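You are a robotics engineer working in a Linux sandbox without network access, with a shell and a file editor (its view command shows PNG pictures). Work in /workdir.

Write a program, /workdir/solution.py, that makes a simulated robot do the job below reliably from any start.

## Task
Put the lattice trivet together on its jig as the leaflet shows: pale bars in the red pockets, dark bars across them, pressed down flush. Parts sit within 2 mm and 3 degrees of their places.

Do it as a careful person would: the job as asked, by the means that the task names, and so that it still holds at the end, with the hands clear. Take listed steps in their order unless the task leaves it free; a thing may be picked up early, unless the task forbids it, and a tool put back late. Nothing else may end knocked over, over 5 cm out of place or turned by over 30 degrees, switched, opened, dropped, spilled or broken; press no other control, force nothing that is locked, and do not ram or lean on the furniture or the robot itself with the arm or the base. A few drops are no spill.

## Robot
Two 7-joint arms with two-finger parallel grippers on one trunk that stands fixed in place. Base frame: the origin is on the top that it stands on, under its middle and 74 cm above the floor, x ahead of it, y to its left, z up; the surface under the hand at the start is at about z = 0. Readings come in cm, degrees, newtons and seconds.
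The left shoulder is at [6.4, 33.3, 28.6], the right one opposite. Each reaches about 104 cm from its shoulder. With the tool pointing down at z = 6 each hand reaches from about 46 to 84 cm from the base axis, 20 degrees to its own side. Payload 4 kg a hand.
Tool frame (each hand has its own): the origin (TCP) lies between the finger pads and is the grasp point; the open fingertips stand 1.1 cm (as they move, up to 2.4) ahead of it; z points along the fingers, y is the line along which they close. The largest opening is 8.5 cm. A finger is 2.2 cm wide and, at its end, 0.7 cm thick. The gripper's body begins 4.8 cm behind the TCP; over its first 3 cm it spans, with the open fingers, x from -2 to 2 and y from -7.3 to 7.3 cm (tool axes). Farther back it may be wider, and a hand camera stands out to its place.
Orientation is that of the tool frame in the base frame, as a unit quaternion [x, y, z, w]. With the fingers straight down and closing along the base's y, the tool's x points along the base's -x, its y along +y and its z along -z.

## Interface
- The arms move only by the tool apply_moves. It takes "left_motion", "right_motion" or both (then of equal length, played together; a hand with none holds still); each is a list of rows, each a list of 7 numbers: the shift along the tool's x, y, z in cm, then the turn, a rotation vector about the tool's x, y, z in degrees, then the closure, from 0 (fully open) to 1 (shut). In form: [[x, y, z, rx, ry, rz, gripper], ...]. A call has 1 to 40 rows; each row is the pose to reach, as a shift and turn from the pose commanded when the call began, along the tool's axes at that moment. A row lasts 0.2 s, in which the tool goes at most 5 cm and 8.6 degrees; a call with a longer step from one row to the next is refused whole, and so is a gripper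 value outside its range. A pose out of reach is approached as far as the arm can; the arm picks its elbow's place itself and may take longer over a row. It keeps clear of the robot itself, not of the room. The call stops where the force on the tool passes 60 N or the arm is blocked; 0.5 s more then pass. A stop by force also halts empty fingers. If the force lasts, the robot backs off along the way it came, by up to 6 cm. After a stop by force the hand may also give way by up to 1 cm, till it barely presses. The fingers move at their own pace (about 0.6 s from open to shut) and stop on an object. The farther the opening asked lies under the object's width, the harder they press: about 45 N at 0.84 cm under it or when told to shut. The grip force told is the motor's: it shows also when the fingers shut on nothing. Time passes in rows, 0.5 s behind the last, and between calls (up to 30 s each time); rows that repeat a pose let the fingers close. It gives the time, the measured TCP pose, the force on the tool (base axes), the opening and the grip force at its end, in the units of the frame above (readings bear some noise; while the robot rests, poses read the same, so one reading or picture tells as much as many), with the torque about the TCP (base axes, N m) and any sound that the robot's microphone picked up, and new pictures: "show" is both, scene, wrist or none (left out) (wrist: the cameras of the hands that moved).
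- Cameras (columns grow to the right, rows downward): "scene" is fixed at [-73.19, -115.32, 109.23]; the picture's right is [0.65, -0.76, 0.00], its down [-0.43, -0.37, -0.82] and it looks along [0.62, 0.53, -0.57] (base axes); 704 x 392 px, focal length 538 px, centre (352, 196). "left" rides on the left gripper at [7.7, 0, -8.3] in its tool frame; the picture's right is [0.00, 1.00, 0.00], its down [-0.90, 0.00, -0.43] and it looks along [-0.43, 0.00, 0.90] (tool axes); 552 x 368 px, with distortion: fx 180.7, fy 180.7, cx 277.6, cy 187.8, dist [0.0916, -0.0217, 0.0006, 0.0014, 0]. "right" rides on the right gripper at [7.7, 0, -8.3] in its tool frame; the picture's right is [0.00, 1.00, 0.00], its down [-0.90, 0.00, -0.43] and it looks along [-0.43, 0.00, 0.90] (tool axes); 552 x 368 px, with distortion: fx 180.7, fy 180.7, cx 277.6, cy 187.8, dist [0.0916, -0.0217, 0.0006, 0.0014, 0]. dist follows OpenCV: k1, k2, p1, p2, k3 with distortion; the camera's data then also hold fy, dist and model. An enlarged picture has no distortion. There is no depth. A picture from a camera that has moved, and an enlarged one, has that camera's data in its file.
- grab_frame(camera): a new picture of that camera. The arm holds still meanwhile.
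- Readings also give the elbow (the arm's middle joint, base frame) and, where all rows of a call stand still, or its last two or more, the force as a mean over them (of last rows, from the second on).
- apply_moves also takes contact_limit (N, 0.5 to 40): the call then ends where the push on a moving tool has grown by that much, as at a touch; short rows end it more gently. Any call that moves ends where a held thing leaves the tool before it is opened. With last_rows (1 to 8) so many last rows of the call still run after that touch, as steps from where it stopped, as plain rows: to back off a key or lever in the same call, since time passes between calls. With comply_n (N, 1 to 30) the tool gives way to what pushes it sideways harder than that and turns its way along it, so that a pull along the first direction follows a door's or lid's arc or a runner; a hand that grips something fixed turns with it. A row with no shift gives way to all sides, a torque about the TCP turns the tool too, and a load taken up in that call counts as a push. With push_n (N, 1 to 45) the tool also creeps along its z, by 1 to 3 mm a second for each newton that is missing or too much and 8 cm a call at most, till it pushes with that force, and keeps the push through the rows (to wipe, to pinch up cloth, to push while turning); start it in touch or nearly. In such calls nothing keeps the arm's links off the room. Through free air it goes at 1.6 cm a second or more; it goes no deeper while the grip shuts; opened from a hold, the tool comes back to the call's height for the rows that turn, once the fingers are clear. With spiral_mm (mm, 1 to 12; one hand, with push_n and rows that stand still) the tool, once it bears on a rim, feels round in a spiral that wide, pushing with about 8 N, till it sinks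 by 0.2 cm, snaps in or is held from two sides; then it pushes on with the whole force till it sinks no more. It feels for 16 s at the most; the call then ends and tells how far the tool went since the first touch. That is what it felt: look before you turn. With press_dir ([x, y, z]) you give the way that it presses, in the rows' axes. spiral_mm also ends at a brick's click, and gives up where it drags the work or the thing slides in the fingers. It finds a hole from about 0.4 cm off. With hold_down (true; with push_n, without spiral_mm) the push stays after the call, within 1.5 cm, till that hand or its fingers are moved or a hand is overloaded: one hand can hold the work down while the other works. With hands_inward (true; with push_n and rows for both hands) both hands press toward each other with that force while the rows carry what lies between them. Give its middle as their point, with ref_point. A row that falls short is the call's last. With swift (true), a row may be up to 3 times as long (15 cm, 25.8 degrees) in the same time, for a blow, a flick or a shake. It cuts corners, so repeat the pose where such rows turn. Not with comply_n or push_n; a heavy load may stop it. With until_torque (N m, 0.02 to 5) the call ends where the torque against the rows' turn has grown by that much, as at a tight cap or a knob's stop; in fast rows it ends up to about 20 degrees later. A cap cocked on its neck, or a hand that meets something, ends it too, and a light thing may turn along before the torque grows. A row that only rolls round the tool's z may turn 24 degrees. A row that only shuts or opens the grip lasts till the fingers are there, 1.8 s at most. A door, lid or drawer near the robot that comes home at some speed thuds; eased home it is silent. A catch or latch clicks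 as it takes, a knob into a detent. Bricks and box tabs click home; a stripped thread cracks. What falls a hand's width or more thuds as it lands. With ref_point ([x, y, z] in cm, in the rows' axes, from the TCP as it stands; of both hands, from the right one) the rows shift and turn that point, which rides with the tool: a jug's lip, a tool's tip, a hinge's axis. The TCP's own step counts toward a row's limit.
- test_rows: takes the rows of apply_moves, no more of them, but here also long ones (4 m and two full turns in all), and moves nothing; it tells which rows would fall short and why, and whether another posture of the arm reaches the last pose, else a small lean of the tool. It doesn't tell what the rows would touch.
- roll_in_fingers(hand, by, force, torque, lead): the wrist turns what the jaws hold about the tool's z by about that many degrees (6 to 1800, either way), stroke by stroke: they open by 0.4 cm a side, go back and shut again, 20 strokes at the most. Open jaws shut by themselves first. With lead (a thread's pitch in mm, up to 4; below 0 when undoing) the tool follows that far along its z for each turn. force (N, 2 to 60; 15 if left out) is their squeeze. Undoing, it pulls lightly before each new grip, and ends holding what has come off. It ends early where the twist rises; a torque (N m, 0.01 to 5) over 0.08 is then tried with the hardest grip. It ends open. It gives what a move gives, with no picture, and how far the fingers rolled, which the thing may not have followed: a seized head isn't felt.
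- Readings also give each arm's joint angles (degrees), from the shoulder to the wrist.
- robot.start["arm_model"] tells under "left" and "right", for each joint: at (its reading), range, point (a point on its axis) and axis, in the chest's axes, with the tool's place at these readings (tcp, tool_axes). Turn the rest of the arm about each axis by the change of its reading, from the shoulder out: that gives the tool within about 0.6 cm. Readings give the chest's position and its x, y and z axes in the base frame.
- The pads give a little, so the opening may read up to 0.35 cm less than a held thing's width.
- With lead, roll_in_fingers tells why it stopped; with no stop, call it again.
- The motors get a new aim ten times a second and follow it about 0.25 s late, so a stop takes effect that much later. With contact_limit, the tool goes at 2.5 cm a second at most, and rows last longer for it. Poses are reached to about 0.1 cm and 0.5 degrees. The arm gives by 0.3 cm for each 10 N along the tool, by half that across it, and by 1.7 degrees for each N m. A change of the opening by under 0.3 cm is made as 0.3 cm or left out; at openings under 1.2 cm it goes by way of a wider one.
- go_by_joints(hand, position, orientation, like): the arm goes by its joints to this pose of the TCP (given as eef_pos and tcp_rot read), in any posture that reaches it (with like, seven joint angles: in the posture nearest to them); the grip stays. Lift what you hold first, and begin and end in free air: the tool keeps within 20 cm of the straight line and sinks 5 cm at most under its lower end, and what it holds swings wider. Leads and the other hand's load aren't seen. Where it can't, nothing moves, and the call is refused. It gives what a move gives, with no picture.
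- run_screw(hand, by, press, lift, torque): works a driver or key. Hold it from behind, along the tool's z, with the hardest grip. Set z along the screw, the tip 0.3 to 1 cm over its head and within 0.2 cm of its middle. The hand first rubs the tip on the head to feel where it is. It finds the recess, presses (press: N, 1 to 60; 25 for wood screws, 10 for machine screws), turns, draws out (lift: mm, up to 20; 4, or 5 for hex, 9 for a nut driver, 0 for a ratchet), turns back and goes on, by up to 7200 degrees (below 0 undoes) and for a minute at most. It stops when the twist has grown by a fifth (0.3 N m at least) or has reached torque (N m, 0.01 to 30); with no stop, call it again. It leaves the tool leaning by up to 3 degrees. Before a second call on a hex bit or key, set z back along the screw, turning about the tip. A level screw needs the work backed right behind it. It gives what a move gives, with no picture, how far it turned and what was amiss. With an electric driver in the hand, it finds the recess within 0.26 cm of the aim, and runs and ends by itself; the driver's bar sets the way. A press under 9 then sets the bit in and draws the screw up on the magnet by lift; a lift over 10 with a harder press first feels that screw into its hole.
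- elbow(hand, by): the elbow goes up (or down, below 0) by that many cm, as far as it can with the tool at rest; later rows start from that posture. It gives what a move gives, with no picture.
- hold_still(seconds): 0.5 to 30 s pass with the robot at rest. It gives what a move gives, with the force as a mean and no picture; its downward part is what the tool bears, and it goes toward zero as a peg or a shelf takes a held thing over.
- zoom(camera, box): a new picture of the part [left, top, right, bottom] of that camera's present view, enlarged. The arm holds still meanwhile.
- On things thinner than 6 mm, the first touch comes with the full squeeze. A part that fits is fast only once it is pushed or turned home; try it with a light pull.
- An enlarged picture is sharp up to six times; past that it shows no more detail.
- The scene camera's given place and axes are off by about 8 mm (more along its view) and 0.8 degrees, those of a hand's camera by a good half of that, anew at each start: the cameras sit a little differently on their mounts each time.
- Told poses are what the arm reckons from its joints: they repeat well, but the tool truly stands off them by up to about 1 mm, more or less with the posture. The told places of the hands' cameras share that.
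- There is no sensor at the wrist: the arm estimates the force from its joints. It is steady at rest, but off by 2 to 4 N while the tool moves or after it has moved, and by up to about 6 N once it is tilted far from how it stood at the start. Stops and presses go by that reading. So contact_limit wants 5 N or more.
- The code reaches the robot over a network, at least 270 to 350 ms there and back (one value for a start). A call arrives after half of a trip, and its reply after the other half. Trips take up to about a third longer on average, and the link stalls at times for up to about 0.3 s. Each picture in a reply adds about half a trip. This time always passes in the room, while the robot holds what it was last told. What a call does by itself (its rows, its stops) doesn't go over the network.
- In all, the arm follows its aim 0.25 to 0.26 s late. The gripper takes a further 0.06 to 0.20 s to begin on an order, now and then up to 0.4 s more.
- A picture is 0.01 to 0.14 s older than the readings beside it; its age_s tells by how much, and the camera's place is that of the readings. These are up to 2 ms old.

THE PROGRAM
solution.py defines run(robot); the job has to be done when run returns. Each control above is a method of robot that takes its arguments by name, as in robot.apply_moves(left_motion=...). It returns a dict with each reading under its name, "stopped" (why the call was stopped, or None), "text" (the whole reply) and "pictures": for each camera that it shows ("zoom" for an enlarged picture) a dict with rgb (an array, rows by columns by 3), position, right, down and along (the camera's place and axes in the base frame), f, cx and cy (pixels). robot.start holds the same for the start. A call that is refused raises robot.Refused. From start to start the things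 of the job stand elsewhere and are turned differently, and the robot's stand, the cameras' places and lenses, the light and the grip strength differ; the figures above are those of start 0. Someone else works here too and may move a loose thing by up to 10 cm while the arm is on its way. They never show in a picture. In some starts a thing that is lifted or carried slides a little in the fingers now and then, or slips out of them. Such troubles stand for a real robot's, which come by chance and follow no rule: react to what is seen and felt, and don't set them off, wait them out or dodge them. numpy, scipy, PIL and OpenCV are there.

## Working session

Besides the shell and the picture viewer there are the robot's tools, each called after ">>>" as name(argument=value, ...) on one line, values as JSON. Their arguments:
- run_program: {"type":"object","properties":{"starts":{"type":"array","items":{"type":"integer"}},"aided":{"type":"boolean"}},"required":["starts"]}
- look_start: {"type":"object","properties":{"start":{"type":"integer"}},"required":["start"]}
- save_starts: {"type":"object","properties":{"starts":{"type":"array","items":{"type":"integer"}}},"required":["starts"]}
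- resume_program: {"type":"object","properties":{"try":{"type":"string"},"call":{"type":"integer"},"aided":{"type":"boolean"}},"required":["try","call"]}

Start 0 reads:
clock: 0.0
left_eef_pos: [36.95, -6.94, 36.33]
left_tcp_rot: [0.001, 1.0, 0.0, 0.0]
left_contact_force: [0.0, 0.0, 0.0]
left_ft_torque: [0.0, 0.0, 0.0]
left_opening: 8.52
left_finger_force: 0.1
left_joint angles: [53.8, 27.0, 3.3, 60.8, -1.5, 92.2, 129.1]
left_elbow: [17.71, 17.88, 66.12]
right_eef_pos: [46.87, -59.88, 28.4]
right_tcp_rot: [0.0, 1.0, 0.0, 0.001]
right_contact_force: [0.0, 0.0, 0.0]
right_ft_torque: [0.0, 0.0, 0.0]
right_opening: 8.52
right_finger_force: 0.0
right_joint angles: [-14.8, 27.1, 30.1, 78.2, -13.5, 78.2, -135.0]
right_elbow: [24.61, -38.6, 65.89]
chest position: [0.0, 0.02, 28.58]
chest axes: [[1.0, -0.0004, 0.0], [0.0004, 1.0, 0.0], [0.0, 0.0, 1.0]]
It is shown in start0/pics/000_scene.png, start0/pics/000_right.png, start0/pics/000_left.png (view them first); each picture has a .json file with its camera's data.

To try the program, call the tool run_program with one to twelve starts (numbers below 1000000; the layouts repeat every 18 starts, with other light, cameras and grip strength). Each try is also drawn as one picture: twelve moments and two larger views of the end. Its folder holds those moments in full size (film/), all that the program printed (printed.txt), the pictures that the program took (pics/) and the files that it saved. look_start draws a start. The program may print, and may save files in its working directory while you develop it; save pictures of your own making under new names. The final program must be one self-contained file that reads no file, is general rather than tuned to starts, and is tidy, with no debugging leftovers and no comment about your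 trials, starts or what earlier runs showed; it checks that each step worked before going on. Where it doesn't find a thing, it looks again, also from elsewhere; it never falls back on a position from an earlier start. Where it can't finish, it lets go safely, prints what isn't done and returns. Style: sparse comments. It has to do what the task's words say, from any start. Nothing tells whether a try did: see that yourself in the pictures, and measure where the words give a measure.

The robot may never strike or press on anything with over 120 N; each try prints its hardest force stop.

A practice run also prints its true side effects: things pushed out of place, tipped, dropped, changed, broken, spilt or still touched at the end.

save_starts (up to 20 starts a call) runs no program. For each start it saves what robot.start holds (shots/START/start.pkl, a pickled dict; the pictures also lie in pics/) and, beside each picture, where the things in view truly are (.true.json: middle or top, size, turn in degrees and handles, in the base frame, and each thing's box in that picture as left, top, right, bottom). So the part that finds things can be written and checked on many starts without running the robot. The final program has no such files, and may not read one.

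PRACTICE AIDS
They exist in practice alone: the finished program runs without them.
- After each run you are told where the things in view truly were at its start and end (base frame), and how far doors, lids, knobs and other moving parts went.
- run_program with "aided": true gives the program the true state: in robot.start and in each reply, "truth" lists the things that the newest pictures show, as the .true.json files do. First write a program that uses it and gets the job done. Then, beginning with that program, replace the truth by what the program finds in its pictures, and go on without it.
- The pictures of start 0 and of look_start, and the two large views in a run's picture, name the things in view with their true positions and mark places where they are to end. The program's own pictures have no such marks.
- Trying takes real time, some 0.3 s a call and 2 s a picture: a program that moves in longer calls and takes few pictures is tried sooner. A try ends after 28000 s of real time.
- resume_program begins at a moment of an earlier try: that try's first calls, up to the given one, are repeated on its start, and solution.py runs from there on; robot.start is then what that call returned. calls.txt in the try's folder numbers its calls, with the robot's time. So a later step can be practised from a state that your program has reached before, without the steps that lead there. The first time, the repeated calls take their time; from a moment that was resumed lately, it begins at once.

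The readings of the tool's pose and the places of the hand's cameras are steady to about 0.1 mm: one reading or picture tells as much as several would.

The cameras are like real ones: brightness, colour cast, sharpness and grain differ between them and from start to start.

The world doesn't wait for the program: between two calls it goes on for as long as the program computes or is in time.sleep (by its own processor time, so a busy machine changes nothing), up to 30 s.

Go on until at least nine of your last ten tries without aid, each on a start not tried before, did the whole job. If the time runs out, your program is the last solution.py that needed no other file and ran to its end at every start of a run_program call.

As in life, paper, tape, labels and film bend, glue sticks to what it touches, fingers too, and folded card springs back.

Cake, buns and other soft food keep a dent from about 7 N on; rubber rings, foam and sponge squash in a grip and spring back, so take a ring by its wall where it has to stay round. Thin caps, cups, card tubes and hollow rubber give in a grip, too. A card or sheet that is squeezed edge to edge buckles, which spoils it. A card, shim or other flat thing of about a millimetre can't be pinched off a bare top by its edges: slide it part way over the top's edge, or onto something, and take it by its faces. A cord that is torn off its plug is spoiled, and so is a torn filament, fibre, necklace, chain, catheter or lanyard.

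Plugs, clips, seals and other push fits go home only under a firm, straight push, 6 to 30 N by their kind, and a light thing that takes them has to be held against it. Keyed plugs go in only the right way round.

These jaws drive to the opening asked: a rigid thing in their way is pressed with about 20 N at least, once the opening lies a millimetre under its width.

```bash
cd /workdir; ls -laR . | head -50; cat start0/pics/*.json; nproc; python3 -c "import cv2, scipy, numpy; print(cv2.__version__, scipy.__version__, numpy.__version__)"
```

```text
.:
total 16
drwxr-xr-x  4 agent agent 4096 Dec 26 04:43 .
drwxr-xr-x 22 root  root  4096 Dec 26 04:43 ..
drwxr-xr-x  2 agent agent 4096 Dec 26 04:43 pics
drwxr-xr-x  3 agent agent 4096 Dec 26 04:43 start0

./pics:
total 8
drwxr-xr-x 2 agent agent 4096 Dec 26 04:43 .
drwxr-xr-x 4 agent agent 4096 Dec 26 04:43 ..

./start0:
total 12
drwxr-xr-x 3 agent agent 4096 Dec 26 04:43 .
drwxr-xr-x 4 agent agent 4096 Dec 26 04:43 ..
drwxr-xr-x 2 agent agent 4096 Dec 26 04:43 pics

./start0/pics:
total 1168
drwxr-xr-x 2 agent agent   4096 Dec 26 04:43 .
drwxr-xr-x 3 agent agent   4096 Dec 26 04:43 ..
-rw-r--r-- 1 agent agent    270 Jan  1  1970 000_left.json
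-rw-r--r-- 1 agent agent 341634 Jan  1  1970 000_left.png
-rw-r--r-- 1 agent agent    271 Jan  1  1970 000_right.json
-rw-r--r-- 1 agent agent 286629 Jan  1  1970 000_right.png
-rw-r--r-- 1 agent agent    198 Jan  1  1970 000_scene.json
-rw-r--r-- 1 agent agent 540679 Jan  1  1970 000_scene.png
{"position": [29.25, -6.97, 44.69], "right": [0.0012, 1.0, 0.0021], "down": [0.9026, -0.0019, 0.4304], "along": [0.4304, 0.0014, -0.9026], "f": 180.7, "cx": 277.6, "cy": 187.8, "fy": 180.7, "dist": [0.0916, -0.0217, 0.0006, 0.0014, 0], "model": "radial", "age_s": 0.122}{"position": [39.22, -59.86, 36.75], "right": [0.0002, 1.0, 0.0022], "down": [0.9017, -0.0011, 0.4323], "along": [0.4323, 0.0019, -0.9017], "f": 180.7, "cx": 277.6, "cy": 187.8, "fy": 180.7, "dist": [0.0916, -0.0217, 0.0006, 0.0014, 0], "model": "radial", "age_s": 0.125}{"position": [-73.19, -115.32, 109.23], "right": [0.6527, -0.7576, 0.0], "down": [-0.4349, -0.3747, -0.8188], "along": [0.6204, 0.5344, -0.574], "f": 538.5, "cx": 352.0, "cy": 196.0, "age_s": 0.099}2
4.12.0 1.16.1 2.3.5
```

View /workdir/start0/pics/000_scene.png

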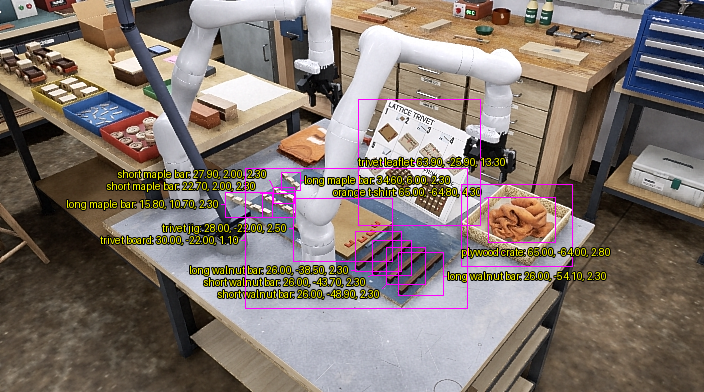

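View /workdir/start0/pics/000_right.png

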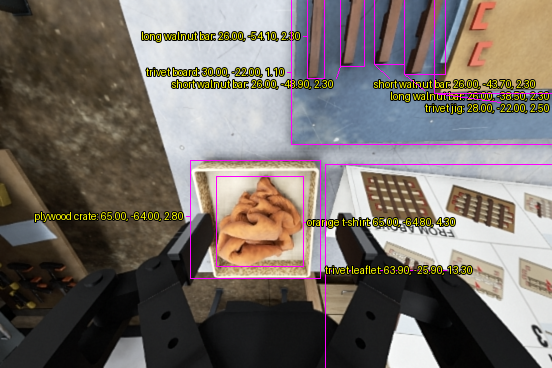

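View /workdir/start0/pics/000_left.png

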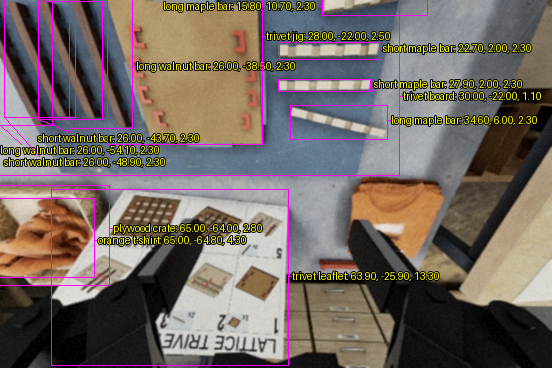

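>>> save_starts(starts=[0,1,2,3,4,5,6,7,8,9,10,11,12,13,14,15,16,17])

```text
shots/0: start.pkl, pics/000_scene.true.json, pics/000_right.true.json, pics/000_left.true.json
shots/1: start.pkl, pics/000_scene.true.json, pics/000_right.true.json, pics/000_left.true.json
shots/2: start.pkl, pics/000_scene.true.json, pics/000_right.true.json, pics/000_left.true.json
shots/3: start.pkl, pics/000_scene.true.json, pics/000_right.true.json, pics/000_left.true.json
shots/4: start.pkl, pics/000_scene.true.json, pics/000_right.true.json, pics/000_left.true.json
shots/5: start.pkl, pics/000_scene.true.json, pics/000_right.true.json, pics/000_left.true.json
shots/6: start.pkl, pics/000_scene.true.json, pics/000_right.true.json, pics/000_left.true.json
shots/7: start.pkl, pics/000_scene.true.json, pics/000_right.true.json, pics/000_left.true.json
shots/8: start.pkl, pics/000_scene.true.json, pics/000_right.true.json, pics/000_left.true.json
shots/9: start.pkl, pics/000_scene.true.json, pics/000_right.true.json, pics/000_left.true.json
shots/10: start.pkl, pics/000_scene.true.json, pics/000_right.true.json, pics/000_left.true.json
shots/11: start.pkl, pics/000_scene.true.json, pics/000_right.true.json, pics/000_left.true.json
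shots/12: start.pkl, pics/000_scene.true.json, pics/000_right.true.json, pics/000_left.true.json
shots/13: start.pkl, pics/000_scene.true.json, pics/000_right.true.json, pics/000_left.true.json
shots/14: start.pkl, pics/000_scene.true.json, pics/000_right.true.json, pics/000_left.true.json
shots/15: start.pkl, pics/000_scene.true.json, pics/000_right.true.json, pics/000_left.true.json
shots/16: start.pkl, pics/000_scene.true.json, pics/000_right.true.json, pics/000_left.true.json
shots/17: start.pkl, pics/000_scene.true.json, pics/000_right.true.json, pics/000_left.true.json
```

>>> look_start(start=1)

```text
clock: 0.0
left_eef_pos: [44.44, 11.91, 32.76]
left_tcp_rot: [-0.001, 1.0, 0.0, 0.0]
left_contact_force: [0.0, 0.0, 0.0]
left_ft_torque: [0.0, 0.0, 0.0]
left_opening: 8.51
left_finger_force: 0.1
left_joint angles: [2.0, 22.3, -39.9, 80.3, 14.1, 82.5, 138.3]
left_elbow: [21.6, 33.11, 67.7]
right_eef_pos: [44.64, -31.04, 32.05]
right_tcp_rot: [0.0, 1.0, 0.001, 0.0]
right_contact_force: [0.0, 0.0, 0.0]
right_ft_torque: [0.0, 0.0, 0.0]
right_opening: 8.51
right_finger_force: 0.1
right_joint angles: [-48.7, 34.0, -86.4, 90.2, 34.0, 87.8, 141.5]
right_elbow: [20.4, -50.99, 63.81]
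chest position: [-0.01, 0.01, 28.59]
chest axes: [[1.0, 0.0002, 0.0], [-0.0002, 1.0, 0.0], [0.0, 0.0, 1.0]]
pictures: runs/002_start1/pics/000_scene.png, runs/002_start1/pics/000_right.png, runs/002_start1/pics/000_left.png
```

```bash
cd /workdir; ls shots/0 shots/0/pics; for f in shots/0/pics/*.true.json; do echo $f; cat $f; echo; done; python3 -c "
import pickle
d=pickle.load(open('shots/0/start.pkl','rb'))
for k,v in d.items():
    if k=='pictures':
        for c,p in v.items(): print(c,{a:(b.shape if hasattr(b,'shape') and b.ndim>1 else b) for a,b in p.items()})
    else: print(k,repr(v))
"
```

```text
shots/0:
pics
start.pkl

shots/0/pics:
000_left.json
000_left.png
000_left.true.json
000_right.json
000_right.png
000_right.true.json
000_scene.json
000_scene.png
000_scene.true.json
shots/0/pics/000_left.true.json
{"time_s": 0.0, "things": [{"name": "short maple bar", "centre": [22.7, 2.0, 2.3], "size": [17.2, 1.4, 1.8], "yaw": -90.0, "tilt": 0, "foot_top_z": [1.4, 3.2], "box": [279, 42, 379, 59]}, {"name": "long maple bar", "centre": [15.8, 10.7, 2.3], "size": [20.4, 1.4, 1.8], "yaw": 97.0, "tilt": 0, "foot_top_z": [1.4, 3.2], "box": [322, -5, 427, 15]}, {"name": "long maple bar", "centre": [34.6, 6.0, 2.3], "size": [20.4, 1.4, 1.8], "yaw": -103.0, "tilt": 0, "foot_top_z": [1.4, 3.2], "box": [290, 105, 387, 139]}, {"name": "short maple bar", "centre": [27.9, 2.0, 2.3], "size": [17.2, 1.4, 1.8], "yaw": -90.0, "tilt": 0, "foot_top_z": [1.4, 3.2], "box": [278, 79, 370, 91]}, {"name": "short walnut bar", "centre": [26.0, -43.7, 2.3], "size": [17.2, 1.4, 1.8], "yaw": 0.0, "tilt": 180, "foot_top_z": [1.4, 3.2], "box": [38, 1, 102, 119]}, {"name": "long walnut bar", "centre": [26.0, -38.5, 2.3], "size": [20.4, 1.4, 1.8], "yaw": 0.0, "tilt": 180, "foot_top_z": [1.4, 3.2],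 "box": [69, -6, 132, 128]}, {"name": "long walnut bar", "centre": [26.0, -54.1, 2.3], "size": [20.4, 1.4, 1.8], "yaw": 0.0, "tilt": 180, "foot_top_z": [1.4, 3.2], "box": [-9, -1, 52, 125]}, {"name": "short walnut bar", "centre": [26.0, -48.9, 2.3], "size": [17.2, 1.4, 1.8], "yaw": 0.0, "tilt": 180, "foot_top_z": [1.4, 3.2], "box": [4, -1, 75, 117]}, {"name": "orange t-shirt", "centre": [65.0, -64.8, 4.3], "corners": [[67.0, -74.2, 1.6], [76.5, -59.8, 1.7], [67.2, -53.9, 1.0], [53.5, -63.2, 2.4]], "top_z": 12.4, "own_corners": [[54.4, -62.6, 0.8], [76.5, -59.8, 1.7], [71.0, -65.3, 0.7], [61.6, -65.2, 0.7]], "lies_open": 0.17, "neck": [74.5, -67.6, 0.8], "box": [-8, 198, 94, 277]}, {"name": "plywood crate", "centre": [65.0, -64.0, 2.8], "size": [29.0, 24.0, 5.5], "yaw": 180.0, "tilt": 0, "foot_top_z": [0.0, 5.5], "box": [-9, 185, 109, 285]}, {"name": "trivet jig", "centre": [28.0, -22.0, 2.5], "size": [23.6, 22.0, 2.1], "yaw": -90.0, "tilt": 0, "foot_top_z": [1.4, 3.5], "box": [107, -2, 262, 144]}, {"name": "trivet board", "centre": [30.0, -22.0, 1.1], "size": [70.0, 34.0, 2.2], "yaw": -90.0, "tilt": 0, "foot_top_z": [0.0, 2.2], "box": [-9, -4, 399, 175]}, {"name": "trivet leaflet", "centre": [63.9, -25.9, 13.3], "size": [42.0, 19.3, 26.5], "yaw": -97.0, "tilt": 0, "foot_top_z": [0.0, 26.5], "box": [51, 189, 288, 365]}]}
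shots/0/pics/000_right.true.json
{"time_s": 0.0, "things": [{"name": "short maple bar", "centre": [22.7, 2.0, 2.3], "size": [17.2, 1.4, 1.8], "yaw": -90.0, "tilt": 0, "foot_top_z": [1.4, 3.2]}, {"name": "long maple bar", "centre": [15.8, 10.7, 2.3], "size": [20.4, 1.4, 1.8], "yaw": 97.0, "tilt": 0, "foot_top_z": [1.4, 3.2]}, {"name": "long maple bar", "centre": [34.6, 6.0, 2.3], "size": [20.4, 1.4, 1.8], "yaw": -103.0, "tilt": 0, "foot_top_z": [1.4, 3.2]}, {"name": "short maple bar", "centre": [27.9, 2.0, 2.3], "size": [17.2, 1.4, 1.8], "yaw": -90.0, "tilt": 0, "foot_top_z": [1.4, 3.2]}, {"name": "short walnut bar", "centre": [26.0, -43.7, 2.3], "size": [17.2, 1.4, 1.8], "yaw": 0.0, "tilt": 180, "foot_top_z": [1.4, 3.2], "box": [374, -5, 404, 64]}, {"name": "long walnut bar", "centre": [26.0, -38.5, 2.3], "size": [20.4, 1.4, 1.8], "yaw": 0.0, "tilt": 180, "foot_top_z": [1.4, 3.2], "box": [404, -6, 445, 74]}, {"name": "long walnut bar", "centre": [26.0, -54.1, 2.3], "size": [20.4, 1.4, 1.8], "yaw": 0.0, "tilt": 180, "foot_top_z": [1.4, 3.2], "box": [307, -2, 324, 78]}, {"name": "short walnut bar", "centre": [26.0, -48.9, 2.3], "size": [17.2, 1.4, 1.8], "yaw": 0.0, "tilt": 180, "foot_top_z": [1.4, 3.2], "box": [340, -3, 364, 66]}, {"name": "orange t-shirt", "centre": [65.0, -64.8, 4.3], "corners": [[67.0, -74.2, 1.6], [76.5, -59.8, 1.7], [67.2, -53.9, 1.0], [53.5, -63.2, 2.4]], "top_z": 12.4, "own_corners": [[54.4, -62.6, 0.8], [76.5, -59.8, 1.7], [71.0, -65.3, 0.7], [61.6, -65.2, 0.7]], "lies_open": 0.17, "neck": [74.5, -67.6, 0.8], "box": [216, 176, 303, 266]}, {"name": "plywood crate", "centre": [65.0, -64.0, 2.8], "size": [29.0, 24.0, 5.5], "yaw": 180.0, "tilt": 0, "foot_top_z": [0.0, 5.5], "box": [190, 160, 320, 278]}, {"name": "trivet jig", "centre": [28.0, -22.0, 2.5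], "size": [23.6, 22.0, 2.1], "yaw": -90.0, "tilt": 0, "foot_top_z": [1.4, 3.5], "box": [434, -6, 567, 93]}, {"name": "trivet board", "centre": [30.0, -22.0, 1.1], "size": [70.0, 34.0, 2.2], "yaw": -90.0, "tilt": 0, "foot_top_z": [0.0, 2.2], "box": [291, -3, 567, 144]}, {"name": "trivet leaflet", "centre": [63.9, -25.9, 13.3], "size": [42.0, 19.3, 26.5], "yaw": -97.0, "tilt": 0, "foot_top_z": [0.0, 26.5], "box": [325, 164, 568, 380]}]}
shots/0/pics/000_scene.true.json
{"time_s": 0.0, "things": [{"name": "short maple bar", "centre": [22.7, 2.0, 2.3], "size": [17.2, 1.4, 1.8], "yaw": -90.0, "tilt": 0, "foot_top_z": [1.4, 3.2], "box": [262, 193, 295, 217]}, {"name": "long maple bar", "centre": [15.8, 10.7, 2.3], "size": [20.4, 1.4, 1.8], "yaw": 97.0, "tilt": 0, "foot_top_z": [1.4, 3.2], "box": [225, 192, 272, 217]}, {"name": "long maple bar", "centre": [34.6, 6.0, 2.3], "size": [20.4, 1.4, 1.8], "yaw": -103.0, "tilt": 0, "foot_top_z": [1.4, 3.2], "box": [281, 172, 300, 190]}, {"name": "short maple bar", "centre": [27.9, 2.0, 2.3], "size": [17.2, 1.4, 1.8], "yaw": -90.0, "tilt": 0, "foot_top_z": [1.4, 3.2], "box": [273, 187, 294, 203]}, {"name": "short walnut bar", "centre": [26.0, -43.7, 2.3], "size": [17.2, 1.4, 1.8], "yaw": 0.0, "tilt": 180, "foot_top_z": [1.4, 3.2], "box": [372, 240, 411, 275]}, {"name": "long walnut bar", "centre": [26.0, -38.5, 2.3], "size": [20.4, 1.4, 1.8], "yaw": 0.0, "tilt": 180, "foot_top_z": [1.4, 3.2], "box": [355, 231, 401, 271]}, {"name": "long walnut bar", "centre": [26.0, -54.1, 2.3], "size": [20.4, 1.4, 1.8], "yaw": 0.0, "tilt": 180, "foot_top_z": [1.4, 3.2], "box": [398, 252, 443, 295]}, {"name": "short walnut bar", "centre": [26.0, -48.9, 2.3], "size": [17.2, 1.4, 1.8], "yaw": 0.0, "tilt": 180, "foot_top_z": [1.4, 3.2], "box": [386, 247,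 425, 284]}, {"name": "orange t-shirt", "centre": [65.0, -64.8, 4.3], "corners": [[67.0, -74.2, 1.6], [76.5, -59.8, 1.7], [67.2, -53.9, 1.0], [53.5, -63.2, 2.4]], "top_z": 12.4, "own_corners": [[54.4, -62.6, 0.8], [76.5, -59.8, 1.7], [71.0, -65.3, 0.7], [61.6, -65.2, 0.7]], "lies_open": 0.17, "neck": [74.5, -67.6, 0.8], "box": [488, 197, 555, 242]}, {"name": "plywood crate", "centre": [65.0, -64.0, 2.8], "size": [29.0, 24.0, 5.5], "yaw": 180.0, "tilt": 0, "foot_top_z": [0.0, 5.5], "box": [461, 184, 572, 266]}, {"name": "trivet jig", "centre": [28.0, -22.0, 2.5], "size": [23.6, 22.0, 2.1], "yaw": -90.0, "tilt": 0, "foot_top_z": [1.4, 3.5], "box": [293, 198, 392, 261]}, {"name": "trivet board", "centre": [30.0, -22.0, 1.1], "size": [70.0, 34.0, 2.2], "yaw": -90.0, "tilt": 0, "foot_top_z": [0.0, 2.2], "box": [245, 168, 467, 308]}, {"name": "trivet leaflet", "centre": [63.9, -25.9, 13.3], "size": [42.0, 19.3, 26.5], "yaw": -97.0, "tilt": 0, "foot_top_z": [0.0, 26.5], "box": [358, 99, 480, 225]}]}
stopped None
text 'clock: 0.0\nleft_eef_pos: [36.95, -6.94, 36.33]\nleft_tcp_rot: [0.001, 1.0, 0.0, 0.0]\nleft_contact_force: [0.0, 0.0, 0.0]\nleft_ft_torque: [0.0, 0.0, 0.0]\nleft_opening: 8.52\nleft_finger_force: 0.1\nleft_joint angles: [53.8, 27.0, 3.3, 60.8, -1.5, 92.2, 129.1]\nleft_elbow: [17.71, 17.88, 66.12]\nright_eef_pos: [46.87, -59.88, 28.4]\nright_tcp_rot: [0.0, 1.0, 0.0, 0.001]\nright_contact_force: [0.0, 0.0, 0.0]\nright_ft_torque: [0.0, 0.0, 0.0]\nright_opening: 8.52\nright_finger_force: 0.0\nright_joint angles: [-14.8, 27.1, 30.1, 78.2, -13.5, 78.2, -135.0]\nright_elbow: [24.61, -38.6, 65.89]\nchest position: [0.0, 0.02, 28.58]\nchest axes: [[1.0, -0.0004, 0.0], [0.0004, 1.0, 0.0], [0.0, 0.0, 1.0]]'
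clock 0.0
left_eef_pos [36.95, -6.94, 36.33]
left_tcp_rot [0.001, 1.0, 0.0, 0.0]
left_contact_force [0.0, 0.0, 0.0]
left_ft_torque [0.0, 0.0, 0.0]
left_opening 8.52
left_finger_force 0.1
left_joint angles [53.8, 27.0, 3.3, 60.8, -1.5, 92.2, 129.1]
left_elbow [17.71, 17.88, 66.12]
right_eef_pos [46.87, -59.88, 28.4]
right_tcp_rot [0.0, 1.0, 0.0, 0.001]
right_contact_force [0.0, 0.0, 0.0]
right_ft_torque [0.0, 0.0, 0.0]
right_opening 8.52
right_finger_force 0.0
right_joint angles [-14.8, 27.1, 30.1, 78.2, -13.5, 78.2, -135.0]
right_elbow [24.61, -38.6, 65.89]
chest position [0.0, 0.02, 28.58]
chest axes [[1.0, -0.0004, 0.0], [0.0004, 1.0, 0.0], [0.0, 0.0, 1.0]]
scene {'position': array([ -73.19, -115.32,  109.23]), 'right': array([ 0.6527, -0.7576,  0.    ]), 'down': array([-0.4349, -0.3747, -0.8188]), 'along': array([ 0.6204,  0.5344, -0.574 ]), 'f': 538.5, 'cx': 352.0, 'cy': 196.0, 'age_s': 0.099, 'rgb': (392, 704, 3)}
right {'position': array([ 39.22, -59.86,  36.75]), 'right': array([2.0e-04, 1.0e+00, 2.2e-03]), 'down': array([ 0.9017, -0.0011,  0.4323]), 'along': array([ 0.4323,  0.0019, -0.9017]), 'f': 180.7, 'cx': 277.6, 'cy': 187.8, 'fy': 180.7, 'dist': array([ 0.0916, -0.0217,  0.0006,  0.0014,  0.    ]), 'model': 'radial', 'age_s': 0.125, 'rgb': (368, 552, 3)}
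left {'position': array([29.25, -6.97, 44.69]), 'right': array([0.0012, 1.    , 0.0021]), 'down': array([ 0.9026, -0.0019,  0.4304]), 'along': array([ 0.4304,  0.0014, -0.9026]), 'f': 180.7, 'cx': 277.6, 'cy': 187.8, 'fy': 180.7, 'dist': array([ 0.0916, -0.0217,  0.0006,  0.0014,  0.    ]), 'model': 'radial', 'age_s': 0.122, 'rgb': (368, 552, 3)}
arm_model {'left': {'at': [53.84, 26.96, 3.3, 60.83, -1.53, 92.24, 129.08], 'range': [[-175.0, 175.0], [-126.0, 126.0], [-175.0, 175.0], [2.0, 145.0], [-175.0, 175.0], [-117.0, 117.0], [-175.0, 175.0]], 'point': [[6.0, 33.0, -12.83], [6.43, 33.32, 0.0], [12.58, 25.99, 18.76], [17.71, 17.89, 37.49], [30.33, 1.31, 38.29], [36.99, -6.92, 38.71], [36.97, -6.94, 21.96]], 'axis': [[0.0, 0.0, -1.0], [0.8074, 0.5901, 0.0], [0.2675, -0.366, 0.8913], [0.7758, 0.6305, 0.0261], [0.6294, -0.7761, 0.0392], [0.7767, 0.6299, -0.0007], [-0.0005, -0.0005, -1.0]], 'slides': [False, False, False, False, False, False, False], 'tcp': [36.96, -6.95, 7.76], 'tool_axes': [[-1.0, 0.0008, 0.0005], [0.0008, 1.0, -0.0005], [-0.0005, -0.0005, -1.0]]}, 'right': {'at': [-14.85, 27.09, 30.14, 78.18, -13.53, 78.21, -135.01], 'range': [[-175.0, 175.0], [-126.0, 126.0], [-175.0, 175.0], [2.0, 145.0], [-175.0, 175.0], [-117.0, 117.0], [-175.0, 175.0]], 'point': [[6.0, -33.0, -12.83], [5.86, -33.52, 0.0], [14.96, -36.59, 18.73], [24.64, -38.58, 37.32], [39.49, -52.55, 32.94], [46.84, -59.87, 30.79], [46.87, -59.86, 14.04]], 'axis': [[0.0, 0.0, 1.0], [0.2562, 0.9666, 0.0], [-0.4402, 0.1167, -0.8903], [0.6536, 0.7215, -0.2286], [-0.6927, 0.692, 0.2032], [0.7068, 0.7074, 0.0004], [-0.0011, 0.0005, 1.0]], 'slides': [False, False, False, False, False, False, False], 'tcp': [46.89, -59.87, -0.16], 'tool_axes': [[-1.0, -0.0003, -0.0011], [-0.0003, 1.0, -0.0005], [0.0011, -0.0005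, -1.0]]}}
```

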